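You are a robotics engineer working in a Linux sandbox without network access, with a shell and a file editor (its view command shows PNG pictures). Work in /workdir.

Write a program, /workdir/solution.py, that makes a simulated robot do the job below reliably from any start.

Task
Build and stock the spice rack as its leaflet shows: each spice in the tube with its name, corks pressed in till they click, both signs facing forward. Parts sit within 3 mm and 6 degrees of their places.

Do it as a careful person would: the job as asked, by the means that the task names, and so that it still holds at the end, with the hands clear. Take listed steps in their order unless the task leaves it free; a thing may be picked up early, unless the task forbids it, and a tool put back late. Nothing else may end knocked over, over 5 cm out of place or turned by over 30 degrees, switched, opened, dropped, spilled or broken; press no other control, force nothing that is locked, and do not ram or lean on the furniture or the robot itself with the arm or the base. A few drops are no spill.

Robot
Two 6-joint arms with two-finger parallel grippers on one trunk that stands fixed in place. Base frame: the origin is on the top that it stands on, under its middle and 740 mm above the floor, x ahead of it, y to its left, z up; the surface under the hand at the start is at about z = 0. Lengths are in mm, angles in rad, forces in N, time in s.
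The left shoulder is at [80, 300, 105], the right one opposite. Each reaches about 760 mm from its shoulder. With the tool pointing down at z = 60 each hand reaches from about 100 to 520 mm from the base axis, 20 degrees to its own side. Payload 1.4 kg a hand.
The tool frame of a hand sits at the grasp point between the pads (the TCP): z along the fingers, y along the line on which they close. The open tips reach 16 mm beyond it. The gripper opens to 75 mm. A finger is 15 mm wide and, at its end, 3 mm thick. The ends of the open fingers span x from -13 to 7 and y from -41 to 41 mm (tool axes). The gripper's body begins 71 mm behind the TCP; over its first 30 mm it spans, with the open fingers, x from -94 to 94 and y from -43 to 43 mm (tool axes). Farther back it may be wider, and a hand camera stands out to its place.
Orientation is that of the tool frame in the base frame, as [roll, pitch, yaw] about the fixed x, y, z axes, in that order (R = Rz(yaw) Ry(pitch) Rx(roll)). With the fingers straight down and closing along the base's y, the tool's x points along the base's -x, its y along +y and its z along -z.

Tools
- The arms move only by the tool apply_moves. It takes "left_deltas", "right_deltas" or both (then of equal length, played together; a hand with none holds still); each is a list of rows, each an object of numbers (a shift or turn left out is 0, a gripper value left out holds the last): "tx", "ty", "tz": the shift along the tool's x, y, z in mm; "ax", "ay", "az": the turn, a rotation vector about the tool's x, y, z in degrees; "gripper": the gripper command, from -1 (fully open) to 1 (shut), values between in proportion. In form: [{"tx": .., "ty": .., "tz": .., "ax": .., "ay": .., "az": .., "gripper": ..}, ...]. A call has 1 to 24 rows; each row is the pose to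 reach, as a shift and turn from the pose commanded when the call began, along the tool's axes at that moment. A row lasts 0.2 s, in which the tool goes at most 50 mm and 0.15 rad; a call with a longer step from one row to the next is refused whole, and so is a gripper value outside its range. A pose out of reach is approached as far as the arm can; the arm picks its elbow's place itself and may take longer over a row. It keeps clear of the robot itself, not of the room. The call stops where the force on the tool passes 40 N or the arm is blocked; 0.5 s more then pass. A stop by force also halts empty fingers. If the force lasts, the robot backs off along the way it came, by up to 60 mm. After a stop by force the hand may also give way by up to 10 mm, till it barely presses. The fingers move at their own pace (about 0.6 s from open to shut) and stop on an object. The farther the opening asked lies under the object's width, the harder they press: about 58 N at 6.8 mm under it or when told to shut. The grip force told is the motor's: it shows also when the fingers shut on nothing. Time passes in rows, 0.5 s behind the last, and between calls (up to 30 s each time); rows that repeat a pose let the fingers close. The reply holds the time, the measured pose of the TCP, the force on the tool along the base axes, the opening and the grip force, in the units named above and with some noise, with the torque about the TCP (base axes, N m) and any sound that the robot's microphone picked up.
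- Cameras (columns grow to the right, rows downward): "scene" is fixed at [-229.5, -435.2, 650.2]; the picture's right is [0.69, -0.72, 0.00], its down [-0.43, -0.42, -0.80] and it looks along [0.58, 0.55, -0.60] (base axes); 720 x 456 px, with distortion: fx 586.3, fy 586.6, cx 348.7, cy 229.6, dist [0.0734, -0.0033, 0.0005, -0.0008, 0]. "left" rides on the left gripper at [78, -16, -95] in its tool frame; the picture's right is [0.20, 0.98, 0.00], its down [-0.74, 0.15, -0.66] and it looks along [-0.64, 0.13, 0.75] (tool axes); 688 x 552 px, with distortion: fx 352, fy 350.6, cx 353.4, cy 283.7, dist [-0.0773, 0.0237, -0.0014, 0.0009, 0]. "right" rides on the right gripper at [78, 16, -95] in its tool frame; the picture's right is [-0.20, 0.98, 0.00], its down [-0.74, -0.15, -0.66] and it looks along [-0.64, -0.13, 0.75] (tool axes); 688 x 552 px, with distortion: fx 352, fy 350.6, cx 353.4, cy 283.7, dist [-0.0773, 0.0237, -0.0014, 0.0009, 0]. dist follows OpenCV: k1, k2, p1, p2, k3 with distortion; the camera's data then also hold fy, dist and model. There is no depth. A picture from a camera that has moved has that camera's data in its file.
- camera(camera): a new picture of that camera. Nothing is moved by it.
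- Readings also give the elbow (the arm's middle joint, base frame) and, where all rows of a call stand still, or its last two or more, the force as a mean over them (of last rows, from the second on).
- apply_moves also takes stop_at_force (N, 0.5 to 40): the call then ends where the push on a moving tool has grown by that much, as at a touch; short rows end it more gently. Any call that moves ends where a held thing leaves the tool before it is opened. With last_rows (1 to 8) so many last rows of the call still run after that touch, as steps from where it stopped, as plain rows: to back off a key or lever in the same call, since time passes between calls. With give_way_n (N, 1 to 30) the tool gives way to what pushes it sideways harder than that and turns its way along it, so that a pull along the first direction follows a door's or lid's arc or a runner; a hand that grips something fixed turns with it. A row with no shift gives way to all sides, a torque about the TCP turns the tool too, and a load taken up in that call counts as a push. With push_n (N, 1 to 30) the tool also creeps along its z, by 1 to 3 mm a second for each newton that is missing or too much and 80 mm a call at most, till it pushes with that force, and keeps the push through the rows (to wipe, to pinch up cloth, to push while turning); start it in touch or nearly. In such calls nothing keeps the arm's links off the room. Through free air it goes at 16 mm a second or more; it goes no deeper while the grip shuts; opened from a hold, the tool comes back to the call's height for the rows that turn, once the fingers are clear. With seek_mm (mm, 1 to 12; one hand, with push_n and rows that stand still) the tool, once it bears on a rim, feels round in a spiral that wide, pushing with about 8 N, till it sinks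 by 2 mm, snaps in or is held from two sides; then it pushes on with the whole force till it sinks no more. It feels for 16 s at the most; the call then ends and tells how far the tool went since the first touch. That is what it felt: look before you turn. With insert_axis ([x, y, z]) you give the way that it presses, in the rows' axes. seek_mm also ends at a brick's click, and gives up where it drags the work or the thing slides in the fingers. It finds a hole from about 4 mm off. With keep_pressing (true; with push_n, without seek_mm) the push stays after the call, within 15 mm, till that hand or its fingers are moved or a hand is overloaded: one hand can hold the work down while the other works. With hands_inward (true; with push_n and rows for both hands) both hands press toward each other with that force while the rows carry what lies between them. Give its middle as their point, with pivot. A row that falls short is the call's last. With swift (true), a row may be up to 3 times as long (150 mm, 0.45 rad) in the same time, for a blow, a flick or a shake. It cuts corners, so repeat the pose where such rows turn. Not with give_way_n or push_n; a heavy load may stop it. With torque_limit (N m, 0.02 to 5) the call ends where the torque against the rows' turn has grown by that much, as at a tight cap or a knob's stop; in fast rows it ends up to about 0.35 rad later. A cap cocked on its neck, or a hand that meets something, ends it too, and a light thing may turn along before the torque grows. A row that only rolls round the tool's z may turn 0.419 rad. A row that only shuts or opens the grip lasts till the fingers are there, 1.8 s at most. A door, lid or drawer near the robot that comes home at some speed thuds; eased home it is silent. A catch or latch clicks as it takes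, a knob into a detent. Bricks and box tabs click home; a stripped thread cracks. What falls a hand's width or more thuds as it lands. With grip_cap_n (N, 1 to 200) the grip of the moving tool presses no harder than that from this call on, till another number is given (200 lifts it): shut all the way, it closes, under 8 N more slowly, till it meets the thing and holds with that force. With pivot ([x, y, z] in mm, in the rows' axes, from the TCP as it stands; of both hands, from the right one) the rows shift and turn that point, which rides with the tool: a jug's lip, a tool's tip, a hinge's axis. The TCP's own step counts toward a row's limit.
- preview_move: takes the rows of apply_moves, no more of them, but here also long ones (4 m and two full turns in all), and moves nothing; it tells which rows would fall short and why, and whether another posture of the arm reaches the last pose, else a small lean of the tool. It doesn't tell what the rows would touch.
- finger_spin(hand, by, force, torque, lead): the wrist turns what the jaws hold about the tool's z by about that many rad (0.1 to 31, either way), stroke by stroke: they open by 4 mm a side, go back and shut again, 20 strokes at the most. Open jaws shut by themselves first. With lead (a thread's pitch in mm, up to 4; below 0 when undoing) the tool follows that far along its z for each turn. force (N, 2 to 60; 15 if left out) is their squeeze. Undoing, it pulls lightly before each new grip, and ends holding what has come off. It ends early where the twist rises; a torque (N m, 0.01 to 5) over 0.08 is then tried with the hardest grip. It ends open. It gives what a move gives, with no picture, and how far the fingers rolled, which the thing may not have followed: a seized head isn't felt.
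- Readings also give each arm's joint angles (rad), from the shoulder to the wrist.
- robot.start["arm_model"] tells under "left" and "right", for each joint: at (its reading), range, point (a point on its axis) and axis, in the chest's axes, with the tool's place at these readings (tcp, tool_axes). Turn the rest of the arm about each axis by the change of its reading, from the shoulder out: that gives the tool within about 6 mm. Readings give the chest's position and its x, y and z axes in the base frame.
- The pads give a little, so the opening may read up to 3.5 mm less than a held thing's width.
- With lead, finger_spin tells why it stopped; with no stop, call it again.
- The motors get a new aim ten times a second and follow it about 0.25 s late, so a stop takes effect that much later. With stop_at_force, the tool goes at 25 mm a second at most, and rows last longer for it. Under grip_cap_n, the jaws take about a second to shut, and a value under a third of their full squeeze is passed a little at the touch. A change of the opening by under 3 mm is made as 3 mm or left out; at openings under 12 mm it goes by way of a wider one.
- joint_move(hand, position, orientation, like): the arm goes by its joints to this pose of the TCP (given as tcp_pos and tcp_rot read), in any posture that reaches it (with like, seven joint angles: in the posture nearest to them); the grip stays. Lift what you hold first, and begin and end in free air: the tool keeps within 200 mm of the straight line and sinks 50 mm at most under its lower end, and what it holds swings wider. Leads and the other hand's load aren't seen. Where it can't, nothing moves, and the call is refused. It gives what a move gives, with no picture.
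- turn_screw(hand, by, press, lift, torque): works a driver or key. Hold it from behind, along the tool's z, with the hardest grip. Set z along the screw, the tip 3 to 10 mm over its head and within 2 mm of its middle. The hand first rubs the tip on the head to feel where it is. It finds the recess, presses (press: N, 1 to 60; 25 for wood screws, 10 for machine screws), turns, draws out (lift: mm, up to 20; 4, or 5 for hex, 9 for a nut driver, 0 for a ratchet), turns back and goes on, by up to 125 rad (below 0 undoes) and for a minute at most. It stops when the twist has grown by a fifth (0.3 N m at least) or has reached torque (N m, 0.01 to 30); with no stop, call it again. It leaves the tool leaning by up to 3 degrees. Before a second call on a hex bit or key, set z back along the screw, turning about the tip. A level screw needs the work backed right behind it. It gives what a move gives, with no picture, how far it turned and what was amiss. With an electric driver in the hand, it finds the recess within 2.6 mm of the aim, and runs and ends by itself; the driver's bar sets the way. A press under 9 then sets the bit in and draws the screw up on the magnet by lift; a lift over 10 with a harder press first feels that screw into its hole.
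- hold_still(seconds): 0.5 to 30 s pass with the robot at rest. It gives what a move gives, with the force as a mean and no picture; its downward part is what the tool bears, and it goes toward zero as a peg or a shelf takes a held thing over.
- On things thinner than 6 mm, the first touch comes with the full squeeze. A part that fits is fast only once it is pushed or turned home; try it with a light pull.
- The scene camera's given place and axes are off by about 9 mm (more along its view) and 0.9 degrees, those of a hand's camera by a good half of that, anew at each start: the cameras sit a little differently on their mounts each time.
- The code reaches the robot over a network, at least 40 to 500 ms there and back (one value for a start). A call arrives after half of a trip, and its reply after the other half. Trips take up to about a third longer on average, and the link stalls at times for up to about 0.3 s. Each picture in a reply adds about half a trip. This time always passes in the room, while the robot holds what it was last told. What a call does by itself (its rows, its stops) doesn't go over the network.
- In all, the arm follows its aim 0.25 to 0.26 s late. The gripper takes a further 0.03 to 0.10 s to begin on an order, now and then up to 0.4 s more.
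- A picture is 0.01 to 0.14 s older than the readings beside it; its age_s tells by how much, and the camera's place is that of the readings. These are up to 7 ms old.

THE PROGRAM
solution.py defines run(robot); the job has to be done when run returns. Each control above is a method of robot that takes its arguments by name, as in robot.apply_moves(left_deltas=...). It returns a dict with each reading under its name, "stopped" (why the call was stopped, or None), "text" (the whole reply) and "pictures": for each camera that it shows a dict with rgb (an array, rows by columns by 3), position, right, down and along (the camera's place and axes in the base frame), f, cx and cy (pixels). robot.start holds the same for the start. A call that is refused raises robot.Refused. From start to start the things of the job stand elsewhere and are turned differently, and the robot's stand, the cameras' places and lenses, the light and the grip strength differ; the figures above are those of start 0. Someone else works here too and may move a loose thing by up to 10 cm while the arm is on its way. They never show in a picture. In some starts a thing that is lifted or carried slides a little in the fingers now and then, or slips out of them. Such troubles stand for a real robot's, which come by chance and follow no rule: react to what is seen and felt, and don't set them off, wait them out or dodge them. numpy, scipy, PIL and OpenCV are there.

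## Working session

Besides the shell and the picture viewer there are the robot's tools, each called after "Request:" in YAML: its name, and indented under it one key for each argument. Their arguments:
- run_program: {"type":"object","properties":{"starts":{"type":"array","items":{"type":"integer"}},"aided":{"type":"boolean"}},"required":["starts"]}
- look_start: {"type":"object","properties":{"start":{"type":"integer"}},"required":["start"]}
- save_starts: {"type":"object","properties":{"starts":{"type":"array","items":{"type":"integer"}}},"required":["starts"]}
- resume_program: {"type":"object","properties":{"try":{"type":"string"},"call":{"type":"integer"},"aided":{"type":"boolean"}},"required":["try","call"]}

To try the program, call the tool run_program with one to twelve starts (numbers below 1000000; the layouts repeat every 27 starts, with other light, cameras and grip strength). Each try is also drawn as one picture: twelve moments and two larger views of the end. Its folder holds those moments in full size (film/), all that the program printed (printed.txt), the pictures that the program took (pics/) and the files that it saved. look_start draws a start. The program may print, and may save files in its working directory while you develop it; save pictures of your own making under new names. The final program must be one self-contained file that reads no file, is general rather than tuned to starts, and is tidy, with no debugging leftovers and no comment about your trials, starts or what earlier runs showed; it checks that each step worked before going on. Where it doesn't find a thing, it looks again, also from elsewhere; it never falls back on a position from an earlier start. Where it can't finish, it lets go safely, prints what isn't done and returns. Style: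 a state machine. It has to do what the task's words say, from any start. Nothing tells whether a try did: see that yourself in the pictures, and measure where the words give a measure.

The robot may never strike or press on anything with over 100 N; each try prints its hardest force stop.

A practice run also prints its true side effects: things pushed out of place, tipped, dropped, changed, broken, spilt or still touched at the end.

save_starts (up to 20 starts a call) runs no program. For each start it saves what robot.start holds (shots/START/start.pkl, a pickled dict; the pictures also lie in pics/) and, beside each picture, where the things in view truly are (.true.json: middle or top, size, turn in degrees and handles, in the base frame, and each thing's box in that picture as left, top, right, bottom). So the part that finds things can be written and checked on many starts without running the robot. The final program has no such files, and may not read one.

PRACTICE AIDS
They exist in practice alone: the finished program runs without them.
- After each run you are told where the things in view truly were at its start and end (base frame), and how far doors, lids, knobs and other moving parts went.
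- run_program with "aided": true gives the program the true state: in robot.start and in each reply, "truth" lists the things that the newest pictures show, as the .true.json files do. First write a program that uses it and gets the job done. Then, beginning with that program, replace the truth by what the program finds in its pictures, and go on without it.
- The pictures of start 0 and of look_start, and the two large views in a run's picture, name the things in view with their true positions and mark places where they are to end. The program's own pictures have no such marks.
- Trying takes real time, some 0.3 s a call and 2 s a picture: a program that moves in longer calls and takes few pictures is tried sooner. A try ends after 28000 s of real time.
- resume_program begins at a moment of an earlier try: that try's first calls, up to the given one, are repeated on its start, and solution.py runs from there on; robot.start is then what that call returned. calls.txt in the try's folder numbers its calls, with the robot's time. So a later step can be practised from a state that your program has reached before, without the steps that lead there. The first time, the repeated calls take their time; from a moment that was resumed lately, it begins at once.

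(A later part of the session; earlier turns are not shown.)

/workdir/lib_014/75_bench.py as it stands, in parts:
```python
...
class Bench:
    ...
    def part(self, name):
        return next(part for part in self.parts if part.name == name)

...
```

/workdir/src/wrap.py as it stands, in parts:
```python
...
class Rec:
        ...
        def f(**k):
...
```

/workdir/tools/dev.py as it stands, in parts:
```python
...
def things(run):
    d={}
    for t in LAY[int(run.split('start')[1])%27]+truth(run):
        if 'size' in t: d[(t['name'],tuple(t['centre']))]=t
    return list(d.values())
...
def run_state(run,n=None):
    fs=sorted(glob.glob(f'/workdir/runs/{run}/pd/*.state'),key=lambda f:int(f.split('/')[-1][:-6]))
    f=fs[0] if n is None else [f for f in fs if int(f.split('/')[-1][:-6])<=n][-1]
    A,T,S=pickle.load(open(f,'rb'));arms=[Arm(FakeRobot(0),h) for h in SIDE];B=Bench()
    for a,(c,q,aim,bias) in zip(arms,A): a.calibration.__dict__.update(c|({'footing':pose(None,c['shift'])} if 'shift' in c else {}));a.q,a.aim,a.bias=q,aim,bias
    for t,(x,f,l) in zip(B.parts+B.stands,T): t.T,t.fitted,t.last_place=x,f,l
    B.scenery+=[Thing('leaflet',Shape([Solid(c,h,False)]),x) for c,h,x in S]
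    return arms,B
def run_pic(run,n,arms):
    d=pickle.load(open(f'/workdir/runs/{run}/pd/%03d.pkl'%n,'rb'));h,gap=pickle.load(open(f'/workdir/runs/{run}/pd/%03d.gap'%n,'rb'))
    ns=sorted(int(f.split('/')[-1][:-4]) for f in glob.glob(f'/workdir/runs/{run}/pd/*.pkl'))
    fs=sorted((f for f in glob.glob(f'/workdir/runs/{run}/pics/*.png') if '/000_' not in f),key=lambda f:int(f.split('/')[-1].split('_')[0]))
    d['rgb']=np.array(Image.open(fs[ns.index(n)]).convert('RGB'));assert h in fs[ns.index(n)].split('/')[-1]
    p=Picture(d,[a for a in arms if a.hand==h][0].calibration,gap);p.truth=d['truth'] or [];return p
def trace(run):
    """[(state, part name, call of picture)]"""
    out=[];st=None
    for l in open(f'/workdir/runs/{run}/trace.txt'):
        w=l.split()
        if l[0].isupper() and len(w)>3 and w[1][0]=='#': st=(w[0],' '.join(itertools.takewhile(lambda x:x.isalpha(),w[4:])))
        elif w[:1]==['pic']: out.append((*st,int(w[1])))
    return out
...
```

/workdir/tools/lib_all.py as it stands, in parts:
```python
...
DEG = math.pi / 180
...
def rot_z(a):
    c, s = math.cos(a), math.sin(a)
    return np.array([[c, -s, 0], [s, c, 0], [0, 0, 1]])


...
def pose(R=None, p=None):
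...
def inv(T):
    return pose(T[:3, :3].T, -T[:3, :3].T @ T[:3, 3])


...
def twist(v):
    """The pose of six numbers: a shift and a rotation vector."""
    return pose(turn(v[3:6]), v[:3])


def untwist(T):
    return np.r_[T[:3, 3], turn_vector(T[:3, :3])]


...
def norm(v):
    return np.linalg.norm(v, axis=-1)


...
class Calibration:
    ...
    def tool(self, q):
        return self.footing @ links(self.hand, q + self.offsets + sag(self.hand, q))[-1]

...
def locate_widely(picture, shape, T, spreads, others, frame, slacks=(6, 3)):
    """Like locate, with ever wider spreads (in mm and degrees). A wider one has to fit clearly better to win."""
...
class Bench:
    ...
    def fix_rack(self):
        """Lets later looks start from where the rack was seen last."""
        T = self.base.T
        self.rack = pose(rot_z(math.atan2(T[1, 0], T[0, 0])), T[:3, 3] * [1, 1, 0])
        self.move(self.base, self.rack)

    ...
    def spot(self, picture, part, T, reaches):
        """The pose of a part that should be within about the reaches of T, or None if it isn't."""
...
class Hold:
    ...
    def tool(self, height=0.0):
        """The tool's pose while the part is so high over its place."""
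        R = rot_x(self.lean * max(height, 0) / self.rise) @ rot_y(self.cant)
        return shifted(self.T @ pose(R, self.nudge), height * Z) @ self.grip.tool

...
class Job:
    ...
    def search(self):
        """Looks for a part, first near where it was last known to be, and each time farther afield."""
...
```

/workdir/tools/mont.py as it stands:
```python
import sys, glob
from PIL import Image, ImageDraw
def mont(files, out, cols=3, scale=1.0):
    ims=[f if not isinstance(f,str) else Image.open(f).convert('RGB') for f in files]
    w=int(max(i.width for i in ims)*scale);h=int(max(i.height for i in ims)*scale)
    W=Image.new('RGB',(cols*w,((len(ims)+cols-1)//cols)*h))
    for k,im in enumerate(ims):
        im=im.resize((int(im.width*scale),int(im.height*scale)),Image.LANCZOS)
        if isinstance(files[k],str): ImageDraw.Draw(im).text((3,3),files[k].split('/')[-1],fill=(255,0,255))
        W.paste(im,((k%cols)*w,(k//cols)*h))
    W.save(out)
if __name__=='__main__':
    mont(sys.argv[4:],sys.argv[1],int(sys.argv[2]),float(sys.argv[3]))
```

View /workdir/view/a.png

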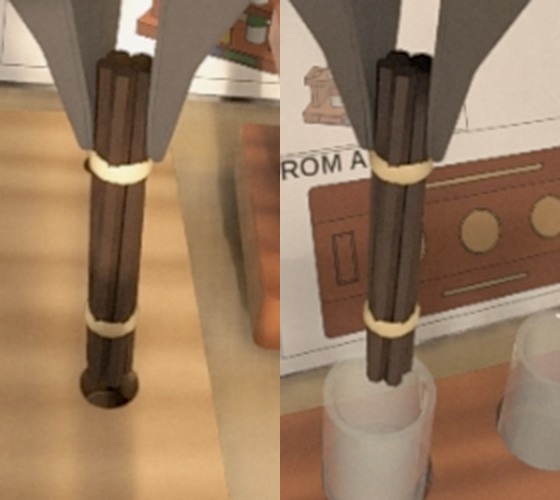

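View /workdir/view/c.png

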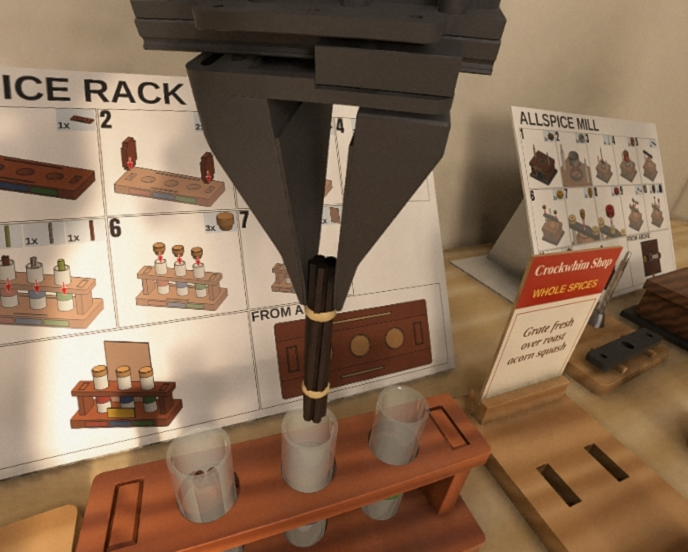

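```bash
cd /workdir; cat tools/dev.py | head -70; cat tools/par; sed -n 95,207p lib/40_vision.py; cat > /tmp/w2.py <<'EOF'
import glob,re
n=0
for run in sorted(glob.glob('runs/0[23]*_start*')):
    st=name=pic=None
    try: f=open(run+'/trace.txt')
    except: continue
    for l in f:
        m=re.match(r'([A-Z_]+) #\d+ t\d+ r\d+ ([a-z ]+)',l)
        if m: st,name=m[1],m[2].strip();n+=st=='CARRY' and name in('cinnamon','vanilla','lemongrass')
        if l.startswith('   pic'): pic=l.split()[1]
        if 'look_at_grip' in l and name in('cinnamon','vanilla','lemongrass'):
            v=[float(x) for x in re.search(r'\[(.*)\]',l)[1].split()]
            if 'w2.5' not in l or abs(v[2])>2: print(run[5:],st,name[:14],pic,l.strip()[12:])
print(n)
EOF
python /tmp/w2.py
```

```text
import sys,pickle,glob,time,warnings,os
sys.path.insert(0,'/workdir/tools')
from lib_all import *
import lib_all
from PIL import Image
from mont import mont
np.set_printoptions(precision=2,suppress=True,linewidth=170)
def load(run): return pickle.load(open(f'/workdir/runs/{run}/log.pkl','rb'))
def tcp(r,h): return pose(Rotation.from_euler('xyz',r[h+'_tcp_rot']).as_matrix(), r[h+'_tcp_pos'])
def shots(run):
    out=[];last=None
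    for tag,r in load(run):
        if 'left_tcp_pos' in r: last=r
        for c,p in r['pictures'].items(): out.append((c,p,last,r))
    return out
def truth(run):
    d={}
    for tag,r in load(run):
        for t in r.get('truth',[]) or []: d[(t['name'],tuple(t['centre']))]=t
    return list(d.values())
RUNS=sorted((r.split('/')[-1] for r in glob.glob('/workdir/runs/006_*')),key=lambda r:int(r.split('start')[1]))
def calibrated(run,verbose=False):
    S=shots(run);cal={}
    f=f'/workdir/runs/{run}/cal.pkl'
    if os.path.exists(f) and not verbose:
        cal,b,Ts=pickle.load(open(f,'rb'))
        b.pictures=[Picture(s[1],cal[s[0]],s[2][s[0]+'_finger_gap']) for s in S[9:] if s[0]!='scene']
        for p,T in zip(b.pictures,Ts): p.T=T
        return cal,b
    for h in SIDE:
        M=[untwist(inv(tcp(s[2],h))@told_pose(s[1])) for s in S if s[0]==h];cal[h]=Calibration(h,twist(np.mean(M,0)))
        t=time.time();sup=fit_mount(cal[h],[Picture(s[1],cal[h],s[2][h+'_finger_gap']) for s in S[3:9] if s[0]==h])
        if verbose>1: print(run,h,'%.2f %.1fs'%(sup,time.time()-t),untwist(inv(cal[h].told_mount)@cal[h].mount)*[1,1,1,57.3,57.3,57.3])
    P=[Picture(s[1],cal[s[0]],s[2][s[0]+'_finger_gap']) for s in S[9:] if s[0]!='scene']
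    t=time.time();b=Bundle(P);t1=time.time();b.solve((30,20,10,6,3,2,1,.7));b.mark_table();b.solve((3,1.5,.7))
    from types import SimpleNamespace as NS
    flats=[]
    for name,shape in (('rack base',BASE),('top rail',RAIL)):
        T=true_pose([t for t in things(run) if t['name']==name][0]);sp=np.array([5,5,3,.5*DEG,.5*DEG,1*DEG])
        V=[view_of(p,shape,T,sp) for p in P];V=[v for v in V if len(v[1])>100];x=search_edges(V,6,(8,4,4),200)*sp
        flats.append(NS(shape=shape,T=slid(T,x[[0,1,5]])))
    b.solve((3,3,2,2,1.5,1,1,.7,.7,.7),flats)
    if verbose:
        pts=b.points[b.sure()];tb=pts[(abs(pts[:,2])<7)&(pts[:,1]>330)]
        print('  %.1f+%.1fs'%(t1-t,time.time()-t1),len(b.points),len(pts),'inl %.2f'%(b.miss<1).mean(),'min/pic',np.sort(np.bincount(b.seen_in,b.miss<1))[:3],'nudge %.2f'%b.x[30:].std(),'table',len(tb),np.percentile(tb[:,2],[25,50,75]) if len(tb) else 0)
        for k in (0,1): print('    ',(b.x[15*k:15*k+15]*ARM_SPREAD*([57.3]*6+[1]*6+[57.3]*3)).round(1))
    b.pictures=None;pickle.dump((cal,b,[p.T for p in P]),open(f,'wb'));b.pictures=P
    return cal,b
LAY=pickle.load(open('/workdir/view/layouts.pkl','rb'))
def things(run):
    d={}
    for t in LAY[int(run.split('start')[1])%27]+truth(run):
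        if 'size' in t: d[(t['name'],tuple(t['centre']))]=t
    return list(d.values())
def virtual(p,c,size,n=400):
    z=unit(c-p.T[:3,3]);x=unit(np.cross(z,Z));y=np.cross(z,x)
    g=np.linspace(-size,size,n);P=c+g[None,:,None]*x+g[:,None,None]*y
    uv=p.project(P).astype(np.float32);im=cv2.remap(p.rgb,uv[...,0],uv[...,1],cv2.INTER_CUBIC)
    def to(Q):
        d=Q-p.T[:3,3];d=d/(d@z)[...,None]*norm(c-p.T[:3,3]);return np.stack([d@x,d@y],-1)/size*(n-1)/2+(n-1)/2
    return im,to
def true_pose(t):
    return pose(rot_z(t['yaw']*DEG),[t['centre'][0],t['centre'][1],t['foot_top_z'][0]])
def view_of(p,shape,T,spread):
    e=shape.outline(apply(inv(T),p.T[:3,3]));e=e[p.shows(p.project(apply(T,e[:,:3])))]
    C=inv(p.T)@T
    return p,e,lambda x:C@twist(x*spread)
def draw(im,uv,col=(0,255,0),k=1):
    for u,v in uv: cv2.circle(im,(int(round(((u+.5)*k-.5)*16)),int(round(((v+.5)*k-.5)*16))),12,col,-1,cv2.LINE_AA,4)
def ang(r,h='left'):
#!/bin/bash
# par script args... : splits args over two processes
s=$1; shift; A=(); B=(); i=0
for a in "$@"; do if ((i++%2)); then B+=($a); else A+=($a); fi; done
/workdir/tools/build.sh
export OMP_NUM_THREADS=1 OPENBLAS_NUM_THREADS=1 PYTHONDONTWRITEBYTECODE=1 PYTHONPATH=$PYTHONPATH:/workdir/tools
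python $s ${A[@]} > /tmp/a.txt 2>&1 & python $s ${B[@]} > /tmp/b.txt 2>&1; wait; sort -s -n -k1,1 /tmp/a.txt /tmp/b.txt
    def edge_strength(self, slack):
        """For each orientation, how clear an edge runs within so many pixels, from 0 to 255."""
        disc = cv2.getStructuringElement(cv2.MORPH_ELLIPSE, (2 * slack + 1, 2 * slack + 1))
        return np.stack([cv2.GaussianBlur(cv2.dilate((255 * e).astype(np.uint8), disc), (0, 0), 0.3 + slack / 2)
                         for e in edge_maps(self.smooth(), 0.03)])

    def edge_score(self, c, along, slack):
        """How clear the edges are at samples that are given in the camera's frame."""
        uv = self.pixels(c)
        d = along[..., :2] * c[..., 2:] - c[..., :2] * along[..., 2:]
        k = np.rint(np.arctan2(d[..., 1], d[..., 0]) * ORIENTATIONS / math.pi).astype(int) % ORIENTATIONS
        return self.edge_strength(slack)[(k, *self.index(uv))] / 255.0, uv

    def nearest_edges(self, uv, normal, reach):
        """For each pixel: the offset along its normal of the best edge near it, and that edge's weight."""
        d = np.arange(-reach - 1.5, reach + 1.6, 0.5)
        sideways = np.array([-1.5, 0, 1.5])[:, None, None, None] * (normal[:, ::-1] * [1, -1])[:, None]
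        profile = sample(self.smooth(), uv[:, None] + d[:, None] * normal[:, None] + sideways).mean(0)
        slope = norm(profile[:, 4:] - profile[:, :-4]) / (0.04 * (profile[:, 2:-2].mean(2) + 30))
        left, mid, right = slope[:, :-2], slope[:, 1:-1], slope[:, 2:]
        d = d[3:-3]
        merit = np.where((mid >= left) & (mid > right), mid / (mid + 4), 0) * np.exp(-(d / reach) ** 2)
        best = np.arange(len(uv)), merit.argmax(1)
        bend = np.minimum(left[best] - 2 * mid[best] + right[best], -1e-6)
        offset = d[best[1]] + np.clip(0.25 * (left[best] - right[best]) / bend, -0.25, 0.25)
        return offset, np.where(merit[best] > 0, mid[best] ** 2 / (mid[best] ** 2 + 1), 0)


@dataclass
class Fit:
    x: np.ndarray
    support: float
    count: int
    information: np.ndarray


def edge_terms(picture, edges, to_camera, x, reach):
    """The misses of edge samples in pixels, their weights and their slopes with respect to x."""
    T = to_camera(x)
    uv = picture.pixels(apply(T, edges[:, :3]))
    tangent = unit(picture.pixels(apply(T, edges[:, :3] + 0.1 * edges[:, 3:6])) - uv)
    normal = tangent[:, ::-1] * [1, -1]
    slopes = [((picture.pixels(apply(to_camera(x + 1e-4 * e), edges[:, :3])) - uv) * normal).sum(1) / 1e-4
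              for e in np.eye(len(x))]
    return *picture.nearest_edges(uv, normal, reach), np.array(slopes).T


def fit_edges(views, x, reaches=(4, 3, 2, 2), mean=0.0):
    """Fits x, in units of its prior's spread, to views given as (picture, edges, x -> pose in the camera)."""
    views = [view for view in views if len(view[1])]
    if not views:
        return Fit(x, 0.0, 0, np.eye(len(x)))
    for reach in reaches:
        miss, weight, J = map(np.concatenate, zip(*(edge_terms(*view, x, reach) for view in views)))
        step = np.zeros(len(x))
        for _ in range(6):
            w = 0.5 * weight / (1 + ((miss - J @ step) / (0.35 * reach)) ** 2) ** 2
            H = (J.T * w) @ J + np.eye(len(x))
            step = np.linalg.solve(H, J.T @ (w * miss) - (x - mean))
        x = x + step
    return Fit(x, float(np.mean(weight * np.exp(-((miss - J @ step) / 1.2) ** 2))), len(miss), H)


def search_edges(views, size, slacks, tries=600):
    """A random search for the x of fit_edges, which narrows round by round."""
    rng = np.random.default_rng(size)
    views = [view for view in views if len(view[1])]
    mean, cov, best = np.zeros(size), 1.5 * np.eye(size), np.zeros(size)
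    for slack in slacks:
        xs = np.vstack([best, rng.multivariate_normal(mean, cov, tries)])
        score = -0.3 * (xs ** 2).sum(1)
        for picture, edges, to_camera in views:
            few = edges[::len(edges) // 120 + 1]
            Ts = np.array([to_camera(x) for x in xs])
            R = Ts[:, :3, :3].transpose(0, 2, 1)
            score += picture.edge_score(few[:, :3] @ R + Ts[:, None, :3, 3], few[:, 3:6] @ R, slack)[0].sum(1)
        elite = xs[np.argsort(-score)[:tries // 25]]
        best, mean, cov = elite[0], elite.mean(0), 1.5 * np.cov(elite.T) + 0.03 * cov
    return best


def in_sight(picture, points, others):
    """Which points the picture shows, with neither the hand nor one of the other things in the way."""
    eye, uv = picture.T[:3, 3], picture.project(points)
    seen = picture.shows(uv) | picture.before_hand(points, uv)
    for other in others:
        if seen.any():
            into = inv(other.T)
            seen &= ~other.shape.hides(apply(into, eye), apply(into, points))
    return seen


def visible_edges(picture, shape, T, others):
    edges = shape.outline(apply(inv(T), picture.T[:3, 3]))
    return edges[in_sight(picture, apply(T, edges[:, :3]), others)]


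def locate(pictures, shape, T, spread, others, slacks=(), frame=None):
    """Refines a pose, whose six spreads apply in its own frame or in the given one. Returns it with its fit."""
    frame = T if frame is None else frame
    rest = inv(frame) @ T

    def at(x):
        return frame @ twist(x * spread) @ rest

    def views(x):
        return [(p, visible_edges(p, shape, at(x), others), lambda x, into=inv(p.T): into @ at(x)) for p in pictures]

    x = search_edges(views(np.zeros(6)), 6, slacks, 300) if slacks else np.zeros(6)
    fit = fit_edges(views(fit_edges(views(x), x, (5, 3)).x), x, (4, 3, 2, 2))
    return at(fit.x), fit


024_start77 AIM lemongrass 353  sup 0.85 n  53 [ 1.7 -0.4 -4.7  0.1 -0.8 -0. ] w12
026_start104 AIM lemongrass 354  sup 0.77 n  53 [ 1.8 -0.3 -6.8  0.2 -0.3 -0.1] w12
026_start81 AIM vanilla 332  sup 0.74 n  41 [ 1.  -0.1 -3.   0.1  3.7 -0.1] w5
026_start85 AIM lemongrass 397  sup 0.84 n  54 [ 3.3 -0.3 -6.2 -0.  -1.8  0. ] w12
026_start87 AIM vanilla 329  sup 0.70 n  40 [ 0.5 -0.4 -2.1  0.1  3.6 -0. ] w5
026_start90 AIM vanilla 347  sup 0.68 n  43 [ 1.6 -0.3 -3.3  0.2  2.3 -0.1] w12
028_start106 AIM vanilla 318  sup 0.75 n  40 [ 0.4 -0.2 -2.2  0.2  4.  -0.1] w12
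028_start117 AIM cinnamon 324  sup 0.84 n  28 [ -5.5  -0.1 -13.5   0.2   2.4  -0.1] w12
028_start124 AIM vanilla 314  sup 0.77 n  39 [ 1.8 -0.3 -3.5  0.2  2.  -0.1] w12
028_start94 AIM vanilla 324  sup 0.69 n  43 [ 2.8 -0.3 -4.1  0.1 -1.  -0. ] w12
030_start141 AIM cinnamon 318  sup 0.85 n  30 [-1.4 -0.1  1.   0.1  2.9 -0. ] w5
031_start140 AIM lemongrass 377  sup 0.72 n  24 [ -7.7  -0.1 -16.1   0.1   3.3  -0. ] w12
031_start153 GRASP lemongrass 356  sup 0.73 n  56 [ 5.8  0.4 -2.7  0.1 -2.  -0. ] w5
031_start154 AIM vanilla 397  sup 0.76 n  41 [ 0.7 -0.3 -2.9  0.2  3.7 -0.1] w12
032_start179 AIM vanilla 347  sup 0.67 n  44 [ 0.3 -0.1 -3.   0.2  3.3 -0.1] w5
033_start209 AIM vanilla 343  sup 0.64 n  44 [ 0.8 -0.4 -2.7  0.2  3.2 -0.1] w12
294
```

```bash
cd /workdir; sed -n 70,140p tools/dev.py; cat > tools/sp7.py <<'EOF'
from dev import *
N={'cinnamon':'long cinnamon bark','vanilla':'vanilla pod bundle','lemongrass':'lemongrass stalk'}
NAR=(2.5,0.6,1.2,0.05,0.05,0.05)
for run in sys.argv[1:]:
    tr=trace(run)
    for k,name in N.items():
        P={s:[n for ss,p,n in tr if ss==s and p==k] for s in('REACH','GRASP','AIM','CENTRE')}
        if len(P['REACH'])!=1 or len(P['GRASP'])!=2 or len(P['AIM'])+len(P['CENTRE'])!=3: continue
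        arms,B=run_state(run,P['REACH'][0]);B.fix_rack();part=[x for x in B.parts if x.name==k][0]
        p1,p2,*ps=[run_pic(run,n,arms) for n in (*P['REACH'],*P['GRASP'],*P['AIM'],*P['CENTRE'])]
        T=B.spot(p1,part,part.T,(2.5,5,12));T=B.spot(p2,part,T,(1.5,4));tool=p2.calibration.tool(p2.q)
        g=min((g for g in part.kind.grips),key=lambda g:norm(untwist(inv(g.tool)@inv(T@pose(rot_z(math.atan2(-(inv(T)@tool)[0,1],(inv(T)@tool)[1,1]))))@tool)*[1,1,1,100,100,100]))
        grip=g0=g.tool;part.T=None;out=[]
        for p in ps:
            at=p.calibration.tool(p.q)
            F,fit=locate_widely(p,part.shape,at@inv(grip),[NAR],B.things(),at,(4,2));grip=inv(F)@at
            e=(grip@inv(g0))[:3,3]*-1;t=[t for t in (p.truth or []) if t['name']==name]
            out.append('%.2f(%4.1f %4.1f)'%(fit.support,e[0],e[2]))
        sl=[]
        for dz,tilt in((4,0),(8,0),(3,5),(3,-5),(5,10),(5,-10)):
            p=ps[2];at=p.calibration.tool(p.q)
            F,fit=locate_widely(p,part.shape,at@twist([0,0,-dz,0,tilt*DEG,0])@inv(grip),[NAR],B.things(),at,(4,2))
            sl.append('%.2f(%2.0f)'%(fit.support,norm((F-at@inv(grip))[:2,3])))
        print(k[0],run[4:],*out,'|',*sl,flush=True)
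EOF
time tools/par tools/sp7.py $(cd runs; ls -d 043_start* 041_start*) | sort -k1,1 -s
```

```text
def ang(r,h='left'):
    q=np.array(r[h+'_joint angles']);sg=-SIDE[h];return np.array([sg*q[0],q[1],q[3],q[4],sg*(q[5]-math.pi/2),sg*q[6]])
def rectify(p,F,ext,res):
    xs=np.arange(ext[0],ext[1],res);ys=np.arange(ext[3],ext[2],-res);P=apply(F,np.stack([*np.meshgrid(xs,ys),np.zeros((len(ys),len(xs)))],-1))
    uv=p.project(P).astype(np.float32);im=cv2.remap(p.rgb,uv[...,0],uv[...,1],cv2.INTER_CUBIC).astype(np.float32);im[~p.shows(uv)]=np.nan;return im
def ruled(im,ext,res,step=10):
    im=np.nan_to_num(im).astype(np.uint8).copy()
    for x in np.arange(np.ceil(ext[0]/step)*step,ext[1],step):
        u=int(round((x-ext[0])/res));cv2.putText(im,'%d'%x,(u-8,12),0,0.35,(0,0,255))
        for y in np.arange(np.ceil(ext[2]/step)*step,ext[3],step):
            v=int(round((ext[3]-y)/res));cv2.circle(im,(u,v),1,(0,255,255),-1)
            if x<ext[0]+step: cv2.putText(im,'%d'%y,(2,v+3),0,0.35,(0,0,255))
    return Image.fromarray(im)
warnings.simplefilter('ignore')
from types import SimpleNamespace as NS
NAMES={'rack base':'rack base','rack upright':'upright','top rail':'rail','red-labelled tube':'red tube','blue-labelled tube':'blue tube','green-labelled tube':'green tube','long cinnamon bark':'cinnamon','vanilla pod bundle':'vanilla','lemongrass stalk':'lemongrass','cork stopper':'cork','header sign':'header sign','price sign':'price sign'}
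def is_named(p,t): return t['name'] in NAMES and (p.name.startswith('cork') if t['name']=='cork stopper' else p.name.endswith(NAMES[t['name']]) and not p.name.startswith('cork'))
def world_from_truth(th):
    parts=kit()
    for t in th:
        for p in parts:
            if p.T is None and is_named(p,t): p.T=true_pose(t);break
    P={p.name:p for p in parts};st=[]
    st.append(Thing('card stand',CARD_STAND,P['header sign'].T@pose(None,(0,-69,-5))))
    for n,y in (('vanilla',0),('cinnamon',-90)):
        if P[n].T is not None: st.append(Thing('filling stand',FILLING_STAND,P[n].T@pose(None,(-30,y,-5))));break
    return parts[0],parts[1:],st
class FakeRobot:
    def __init__(self,s): self.start=pickle.load(open(f'/workdir/shots/{s}/start.pkl','rb'))
def leaflets_for(s):
    run=f'006_start{s}'
    if run in RUNS:
        cal,b=calibrated(run);base,parts,st=world_from_truth(things(run));return find_leaflets(b.points[b.sure()],[t for t in [base]+parts+st if t.T is not None])
    base=[t for t in LAY[s] if t['name']=='rack base'][0]
    R=np.c_[-Y,[.866,0,-.5],[.5,0,.866]]
    return [Thing('leaflet',Shape([box(1400,12,0,330,0,5)],[]),pose(R,[max(base['centre'][0]+95,480),100,0]))]
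def layout(s):
    rb=FakeRobot(s);arms=[Arm(rb,h) for h in SIDE];base,parts,st=world_from_truth(things(f'006_start{s}') if f'006_start{s}' in RUNS else LAY[s])
    if base.T[1,0]>0: base.T=base.T@pose(rot_z(math.pi))
    return arms,base,parts,list(fixtures())+st+leaflets_for(s)+[base]
def unpack(o):
    return {**o,'pictures':{c:{**p,'rgb':cv2.imdecode(p['rgb'],1)} for c,p in o.get('pictures',{}).items()}}
SURV={int(r.split('start')[1])%27:r.split('/')[-1] for r in glob.glob('/workdir/runs/006_*')+glob.glob('/workdir/runs/011_*')+glob.glob('/workdir/runs/012_*')}
def raw_survey(s):
    """arms with mounts, survey pictures (uncalibrated), truth"""
    run=SURV[s];arms={h:Arm(FakeRobot(s),h) for h in SIDE};tr=list(LAY[s])
    if run[:3]=='006':
        S=[(x[0],x[1],x[2]) for x in shots(run)[3:] if x[0]!='scene'];tr+=truth(run)
    else:
        S=[];last=None
        for n,k,o in load(run)[1]:
            if 'left_tcp_pos' in o: last=o
            if n=='camera': S.append((k['camera'],unpack(o)['pictures'][k['camera']],last));tr+=o.get('truth',[])
    for h,a in arms.items():
        F=[x for x in S if x[0]==h][:3]
        a.calibration=Calibration(h,twist(np.mean([untwist(inv(tcp(x[2],h))@told_pose(x[1])) for x in F],0)))
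        a.sup=fit_mount(a.calibration,[Picture(x[1],a.calibration,x[2][h+'_finger_gap']) for x in F])
    P=[Picture(x[1],arms[x[0]].calibration,x[2][x[0]+'_finger_gap']) for x in S[6:]]
    return list(arms.values()),P,list({(t['name'],tuple(t['centre'])):t for t in tr if 'size' in t}.values())
def slim(P):
    for p in P: p.clear=None
def fat(P):
    for p in P: p.__dict__.pop('smooth',None)
def surveyed(s):
    arms,P,B,tr,pts=pickle.load(open(f'/workdir/view/sv{s}.pkl','rb'));fat(P)
    N=Bench()
    for a,b in zip(N.parts+N.stands,B): a.T=b
    N.scenery+=find_leaflets(pts,N.things())
    return arms,P,N,tr
def off(p,tr,T=None):
    T=p.T if T is None else T
c start235 0.81(-0.1  0.1) 0.89( 0.1  0.2) 0.92( 0.1  0.2) 0.79(-0.1  0.3) | 0.80( 2) 0.61( 4) 0.73( 4) 0.66( 1) 0.44(13) 0.46( 9)
c start237 0.86( 0.4  0.2) 0.83( 0.8  0.2) 0.81( 0.8  0.2) 0.84( 0.7  0.2) | 0.77( 2) 0.54( 5) 0.64( 4) 0.60( 4) 0.39(13) 0.54( 8)
c start239 0.89(-1.1 -0.2) 0.90(-0.9 -0.3) 0.89(-0.9 -0.3) 0.76( 0.2  0.9) | 0.88( 3) 0.77( 2) 0.68( 5) 0.50( 0) 0.33(11) 0.40( 9)
c start241 0.87( 0.0  0.4) 0.87( 0.4  0.3) 0.95( 0.4  0.4) 0.88( 0.1  0.4) | 0.85( 2) 0.65( 5) 0.83( 4) 0.58( 2) 0.39(13) 0.50( 9)
c start243 0.78(-3.0 -1.2) 0.82(-1.3 -0.2) 0.83(-1.4 -0.1) 0.84(-2.4 -0.5) | 0.84( 1) 0.83( 4) 0.70( 3) 0.64( 3) 0.42(14) 0.52(13)
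c start245 0.84(-0.4  0.3) 0.81( 0.1  0.3) 0.88( 0.1  0.3) 0.85(-1.2 -0.6) | 0.86( 1) 0.72( 3) 0.64( 3) 0.74( 2) 0.37(14) 0.56(10)
c start259 0.89(-0.8 -0.5) 0.85(-0.7 -0.6) 0.89(-0.7 -0.6) 0.66(-0.6 -0.6) | 0.81( 2) 0.60( 4) 0.61( 4) 0.58( 1) 0.41(14) 0.42( 8)
c start261 0.85(-0.7 -0.1) 0.91(-0.4  0.0) 0.92(-0.4 -0.4) 0.78(-0.1 -0.0) | 0.88( 2) 0.65( 5) 0.73( 5) 0.69( 4) 0.42(11) 0.55( 9)
c start263 0.88(-0.1  0.3) 0.87(-0.2  0.5) 0.80(-0.2  0.3) 0.77(-0.7 -0.2) | 0.80( 2) 0.67( 4) 0.69( 4) 0.73( 1) 0.36(11) 0.59( 8)
c start265 0.85(-0.9 -0.3) 0.89(-0.7 -0.6) 0.89(-0.5 -0.8) 0.79(-1.5 -1.4) | 0.84( 1) 0.61( 4) 0.74( 3) 0.73( 1) 0.33(15) 0.53(10)
c start267 0.83(-0.4  0.0) 0.86(-0.3  0.2) 0.89(-0.3  0.2) 0.83(-0.7  0.2) | 0.84( 2) 0.68( 4) 0.77( 3) 0.73( 2) 0.35(15) 0.52( 9)
c start269 0.88(-0.5 -0.4) 0.77(-0.5 -0.4) 0.83(-0.5 -0.4) 0.82(-0.1  0.4) | 0.84( 3) 0.69( 5) 0.84( 4) 0.51( 0) 0.56( 9) 0.47(12)
c start236 0.87(-0.9 -0.4) 0.85(-0.8 -0.1) 0.84(-0.9  0.1) 0.85(-1.0  0.2) | 0.78( 2) 0.64( 4) 0.64( 5) 0.69( 1) 0.49( 9) 0.50( 7)
c start238 0.85(-0.3  0.2) 0.94( 0.3  0.3) 0.94( 0.3  0.1) 0.83( 0.2  0.5) | 0.88( 2) 0.62( 5) 0.66( 4) 0.71( 0) 0.38(12) 0.53( 9)
c start240 0.84( 1.0  0.7) 0.89( 1.3  1.0) 0.89( 1.3  1.1) 0.85( 1.1  1.2) | 0.83( 2) 0.65( 5) 0.75( 4) 0.60( 3) 0.38(13) 0.54( 9)
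c start242 0.85(-0.1  0.1) 0.71( 0.3  0.3) 0.79( 0.2  0.4) 0.83(-0.2  0.3) | 0.72( 2) 0.67( 4) 0.49( 5) 0.57( 3) 0.34(13) 0.50( 7)
c start244 0.84(-0.6 -0.1) 0.91(-0.2  0.0) 0.91(-0.2  0.0) 0.79( 0.1  0.6) | 0.88( 2) 0.71( 4) 0.77( 4) 0.65( 3) 0.38(13) 0.56( 9)
c start246 0.85(-0.7 -0.3) 0.88(-0.3 -0.0) 0.89(-0.4 -0.1) 0.79(-1.1 -0.3) | 0.81( 1) 0.63( 3) 0.62( 3) 0.69( 1) 0.40(14) 0.70(10)
c start260 0.76(-0.4  0.1) 0.94(-0.0  0.1) 0.94( 0.1 -0.0) 0.87(-0.3 -0.2) | 0.87( 2) 0.67( 4) 0.75( 4) 0.65( 1) 0.31(13) 0.50(10)
c start262 0.87( 0.2  0.4) 0.86( 0.6  0.6) 0.90( 0.6  0.5) 0.88( 0.4  0.6) | 0.82( 2) 0.59( 4) 0.69( 4) 0.66( 4) 0.34(13) 0.51( 8)
c start264 0.80(-0.5 -0.3) 0.85( 0.1 -0.4) 0.83( 0.2 -0.5) 0.82(-0.0 -0.3) | 0.79( 2) 0.61( 4) 0.71( 4) 0.67( 2) 0.38(15) 0.52(11)
c start266 0.86( 0.3  0.4) 0.86( 0.5  0.5) 0.88( 0.5  0.4) 0.73( 0.9  0.9) | 0.86( 3) 0.77( 5) 0.67( 5) 0.59( 2) 0.34(13) 0.62( 9)
c start268 0.92(-0.8  0.1) 0.93(-0.7  0.2) 0.91(-0.9  0.2) 0.89(-0.9  0.3) | 0.86( 2) 0.67( 4) 0.75( 4) 0.56( 0) 0.38(13) 0.46(12)
c start270 0.87(-0.5  0.2) 0.64(-0.4  0.0) 0.70(-0.4  0.0) 0.86(-0.7  0.2) | 0.66( 2) 0.50( 4) 0.54( 4) 0.65( 0) 0.35(13) 0.46(10)
l start235 0.82( 0.1  0.3) 0.82( 0.1  0.4) 0.84( 0.0  0.4) 0.72( 0.0  0.4) | 0.80( 2) 0.70( 4) 0.61( 4) 0.65( 4) 0.25(14) 0.45(13)
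l start237 0.83( 1.6  0.7) 0.84( 1.8  0.9) 0.83( 1.7  1.1) 0.71( 1.7  1.1) | 0.78( 2) 0.70( 3) 0.68( 4) 0.60( 4) 0.35(14) 0.43( 9)
l start239 0.81( 0.1  0.2) 0.76( 0.1  0.4) 0.80( 0.0  0.4) 0.80(-0.5  0.5) | 0.86( 2) 0.81( 3) 0.66( 4) 0.51( 7) 0.26(14) 0.51( 9)
l start241 0.87( 1.0  0.7) 0.72( 1.3  0.5) 0.77( 1.4  0.3) 0.73( 2.0  1.1) | 0.75( 3) 0.68( 4) 0.58( 5) 0.63( 3) 0.37(15) 0.51(13)
l start243 0.85( 0.1  0.3) 0.84( 0.7  0.1) 0.85( 0.8  0.1) 0.84( 0.9  0.1) | 0.76( 2) 0.57( 5) 0.64( 5) 0.71( 4) 0.34(14) 0.61( 9)
l start245 0.76( 0.3  0.6) 0.79( 0.3  0.8) 0.81( 0.2  0.9) 0.65( 0.1  0.9) | 0.76( 2) 0.74( 4) 0.67( 4) 0.67( 4) 0.42(14) 0.45(13)
l start259 0.73( 1.3  0.7) 0.76( 1.2  1.3) 0.75( 1.1  1.5) 0.83( 1.1  1.6) | 0.84( 2) 0.86( 4) 0.72( 4) 0.62( 3) 0.46(13) 0.46( 9)
l start261 0.89( 1.1  1.4) 0.84( 1.2  1.6) 0.86( 0.9  1.7) 0.78( 0.9  1.7) | 0.87( 2) 0.78( 3) 0.73( 4) 0.56( 6) 0.46(13) 0.52(12)
l start263 0.74( 0.3 -0.1) 0.79( 0.6  0.0) 0.81( 0.6  0.5) 0.78( 0.6  0.7) | 0.81( 2) 0.75( 4) 0.68( 4) 0.61( 5) 0.45(15) 0.45(12)
l start265 0.83( 0.7  0.1) 0.77( 0.7  0.4) 0.83( 0.6  0.5) 0.61( 0.6  0.4) | 0.83( 2) 0.81( 4) 0.73( 4) 0.60( 3) 0.47(13) 0.45(13)
l start267 0.81( 0.8 -0.4) 0.75( 1.1 -0.6) 0.70( 1.7  0.3) 0.65( 1.6  0.4) | 0.67( 3) 0.68( 3) 0.63( 5) 0.58( 6) 0.37(13) 0.58( 6)
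l start269 0.84( 1.9  1.0) 0.75( 1.8  1.4) 0.78( 1.6  1.7) 0.84( 1.6  1.8) | 0.74( 2) 0.65( 4) 0.71( 4) 0.67( 6) 0.40(12) 0.65(12)
l start236 0.78( 0.9  0.6) 0.84( 1.0  1.1) 0.86( 0.8  1.3) 0.80( 0.8  1.3) | 0.87( 2) 0.79( 4) 0.62( 6) 0.71( 4) 0.49(10) 0.46( 9)
l start238 0.84( 0.9  0.6) 0.83( 0.7  1.1) 0.86( 0.5  1.3) 0.77( 0.5  1.2) | 0.87( 2) 0.81( 4) 0.69( 4) 0.64( 4) 0.52(13) 0.50(12)
l start240 0.79( 0.5  0.4) 0.85( 0.3  0.9) 0.87( 0.1  1.2) 0.83( 0.0  1.3) | 0.85( 2) 0.67( 4) 0.69( 4) 0.64( 4) 0.34(14) 0.49(10)
l start242 0.82( 2.0  0.9) 0.81( 2.1  0.9) 0.85( 2.1  0.8) 0.68( 1.9  0.8) | 0.80( 2) 0.64( 4) 0.56( 4) 0.66( 2) 0.32(13) 0.47( 8)
l start244 0.76( 0.6  0.2) 0.79( 0.6  0.5) 0.79( 0.5  0.8) 0.74( 1.0  1.2) | 0.86( 3) 0.82( 5) 0.74( 5) 0.61( 3) 0.48(14) 0.56(12)
l start246 0.77( 1.9  1.2) 0.82( 2.0  1.3) 0.84( 2.0  1.4) 0.77( 1.8  1.4) | 0.81( 2) 0.72( 4) 0.68( 4) 0.73( 3) 0.40(14) 0.53( 8)
l start260 0.58(-2.0 -1.0) 0.61(-2.0 -0.6) 0.62(-1.7 -0.5) 0.75(-3.3 -1.0) | 0.73( 1) 0.72( 3) 0.46( 4) 0.59( 6) 0.29(14) 0.59(11)
l start262 0.79( 1.1  0.6) 0.84( 1.3  0.7) 0.84( 1.2  1.0) 0.81( 1.3  1.4) | 0.77( 2) 0.71( 3) 0.63( 4) 0.65( 3) 0.36(14) 0.47( 9)
l start264 0.83( 1.4  0.2) 0.82( 1.6  0.2) 0.82( 1.5  0.2) 0.72( 1.4  0.2) | 0.77( 2) 0.69( 4) 0.72( 4) 0.70( 4) 0.35(14) 0.63(13)
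l start266 0.87(-0.1  0.5) 0.80( 0.3  0.5) 0.80( 0.2  0.5) 0.76( 0.1  0.5) | 0.81( 2) 0.81( 4) 0.69( 4) 0.57( 6) 0.38(13) 0.53(10)
l start268 0.87( 0.9  0.6) 0.82( 0.9  0.6) 0.85( 0.9  0.6) 0.82( 0.7  0.6) | 0.84( 2) 0.75( 4) 0.60( 4) 0.67( 4) 0.33(14) 0.45(11)
l start270 0.78( 0.2  0.2) 0.79( 0.4  0.6) 0.87( 0.1  0.8) 0.76( 0.1  0.8) | 0.77( 2) 0.64( 3) 0.62( 5) 0.70( 4) 0.26(12) 0.50( 8)
v start235 0.58( 0.8  1.0) 0.59( 1.0  1.1) 0.62( 1.1  1.0) 0.62(-0.5  0.2) | 0.51( 1) 0.42( 4) 0.39( 5) 0.54( 3) 0.20(12) 0.50( 7)
v start237 0.61( 0.8  1.0) 0.67( 1.2  1.1) 0.65( 1.3  1.1) 0.66(-0.1  0.4) | 0.56( 1) 0.50( 3) 0.46( 4) 0.61( 3) 0.34(10) 0.49( 7)
v start239 0.65( 0.2  0.3) 0.60( 0.4  0.4) 0.62( 0.7  0.7) 0.66(-0.0  0.6) | 0.60( 1) 0.50( 4) 0.52( 5) 0.53( 3) 0.49(10) 0.42( 6)
v start241 0.56( 0.6  0.6) 0.60( 0.1  0.9) 0.60( 0.1  1.0) 0.66(-0.2  1.2) | 0.55( 2) 0.52( 4) 0.48( 5) 0.61( 4) 0.37(16) 0.56( 6)
v start243 0.57( 1.6  1.0) 0.52( 1.7  0.9) 0.51( 1.7  0.8) 0.58( 1.7  1.0) | 0.46( 2) 0.46( 6) 0.45( 6) 0.48( 2) 0.35(12) 0.50( 6)
v start245 0.68( 0.3 -0.0) 0.63( 0.9  0.9) 0.64( 0.6  1.3) 0.69(-0.6  0.8) | 0.61( 1) 0.63( 4) 0.59( 5) 0.56( 3) 0.46(12) 0.55( 6)
v start259 0.64( 0.2  0.4) 0.60( 0.4  0.4) 0.61( 0.3  0.4) 0.68( 0.2  0.6) | 0.62( 1) 0.49( 4) 0.51( 5) 0.50( 3) 0.37(15) 0.46( 6)
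v start261 0.65( 0.6  0.9) 0.64( 1.1  1.8) 0.65( 0.9  2.1) 0.70(-0.2  1.7) | 0.60( 1) 0.55( 4) 0.54( 5) 0.54( 3) 0.46(11) 0.49( 6)
v start263 0.68( 0.8  1.3) 0.69( 0.7  1.3) 0.67( 0.6  1.4) 0.62(-0.6  0.8) | 0.63( 1) 0.61( 4) 0.65( 5) 0.54( 3) 0.42(17) 0.48( 6)
v start265 0.60( 1.2  0.5) 0.61( 1.1  0.5) 0.63( 1.1  0.5) 0.67( 1.0  0.6) | 0.57( 1) 0.56( 4) 0.50( 5) 0.58( 3) 0.39(14) 0.52( 7)
v start267 0.56( 0.6  0.3) 0.54( 0.4  0.4) 0.57( 0.3  0.6) 0.61( 0.0  0.8) | 0.52( 1) 0.52( 4) 0.50( 5) 0.60( 2) 0.37(16) 0.58( 6)
v start269 0.61( 0.5  0.4) 0.58( 0.3  0.3) 0.60( 0.4  0.3) 0.65( 0.0  0.4) | 0.54( 1) 0.51( 4) 0.46( 5) 0.56( 3) 0.39(16) 0.56( 6)
v start236 0.67( 0.3  0.3) 0.63( 0.3  0.3) 0.66( 1.4  1.1) 0.55( 0.1  0.4) | 0.66( 2) 0.64( 4) 0.67( 5) 0.49( 3) 0.45(14) 0.42( 7)
v start238 0.64( 0.2  0.2) 0.62( 0.2  0.6) 0.66( 0.0  1.0) 0.70(-1.0  0.6) | 0.61( 2) 0.56( 4) 0.52( 5) 0.60( 3) 0.33(15) 0.51( 7)
v start240 0.59( 0.8  0.4) 0.56( 1.4  1.0) 0.60( 1.6  1.4) 0.68( 0.2  0.8) | 0.54( 1) 0.52( 3) 0.46( 5) 0.60( 3) 0.35( 8) 0.53( 6)
v start242 0.48( 0.0 -0.1) 0.49( 0.6  0.1) 0.52( 0.5  0.1) 0.59(-0.8 -0.4) | 0.50( 1) 0.42( 4) 0.38( 5) 0.57( 4) 0.32(11) 0.43( 6)
v start244 0.67( 0.0 -0.4) 0.63( 0.1 -0.5) 0.62( 0.1 -0.6) 0.65(-0.1 -0.4) | 0.63( 2) 0.61( 5) 0.67( 5) 0.56( 2) 0.43(15) 0.51( 9)
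v start246 0.62( 0.9  0.6) 0.59( 0.9  0.8) 0.59( 1.0  0.5) 0.66(-0.3  0.0) | 0.48( 1) 0.51( 3) 0.47( 5) 0.55( 3) 0.40(17) 0.45( 6)
v start260 0.54( 0.5  0.8) 0.55( 0.4  1.2) 0.56( 0.3  1.4) 0.68(-1.0  0.7) | 0.49( 1) 0.52( 3) 0.42( 4) 0.59( 3) 0.35(13) 0.49( 7)
v start262 0.59( 1.0  1.0) 0.58( 0.8  1.1) 0.61( 0.8  1.1) 0.67(-0.4  0.4) | 0.54( 1) 0.45( 3) 0.41( 5) 0.58( 4) 0.36(12) 0.49( 7)
v start264 0.54(-0.4  0.0) 0.60(-0.3  0.0) 0.59(-0.4  0.1) 0.61(-1.8 -0.5) | 0.52( 1) 0.54( 3) 0.49( 5) 0.61( 4) 0.45(10) 0.55( 7)
v start266 0.65( 0.2  0.4) 0.59( 0.1  0.5) 0.58(-0.0  0.5) 0.69(-0.0  0.6) | 0.58( 1) 0.49( 4) 0.54( 5) 0.54( 3) 0.39(13) 0.50( 6)
v start268 0.60( 0.9  0.5) 0.55( 1.5  1.0) 0.58( 1.4  1.1) 0.64(-0.0  0.6) | 0.53( 1) 0.54( 3) 0.48( 5) 0.59( 3) 0.35( 9) 0.48( 6)
v start270 0.61( 0.6  0.5) 0.52( 0.8  0.7) 0.52( 0.9  0.7) 0.65(-0.6  0.1) | 0.53( 3) 0.53( 4) 0.47( 6) 0.56( 3) 0.32(13) 0.49( 7)
real	0m32.356s
user	0m55.450s
sys	0m8.059s
```

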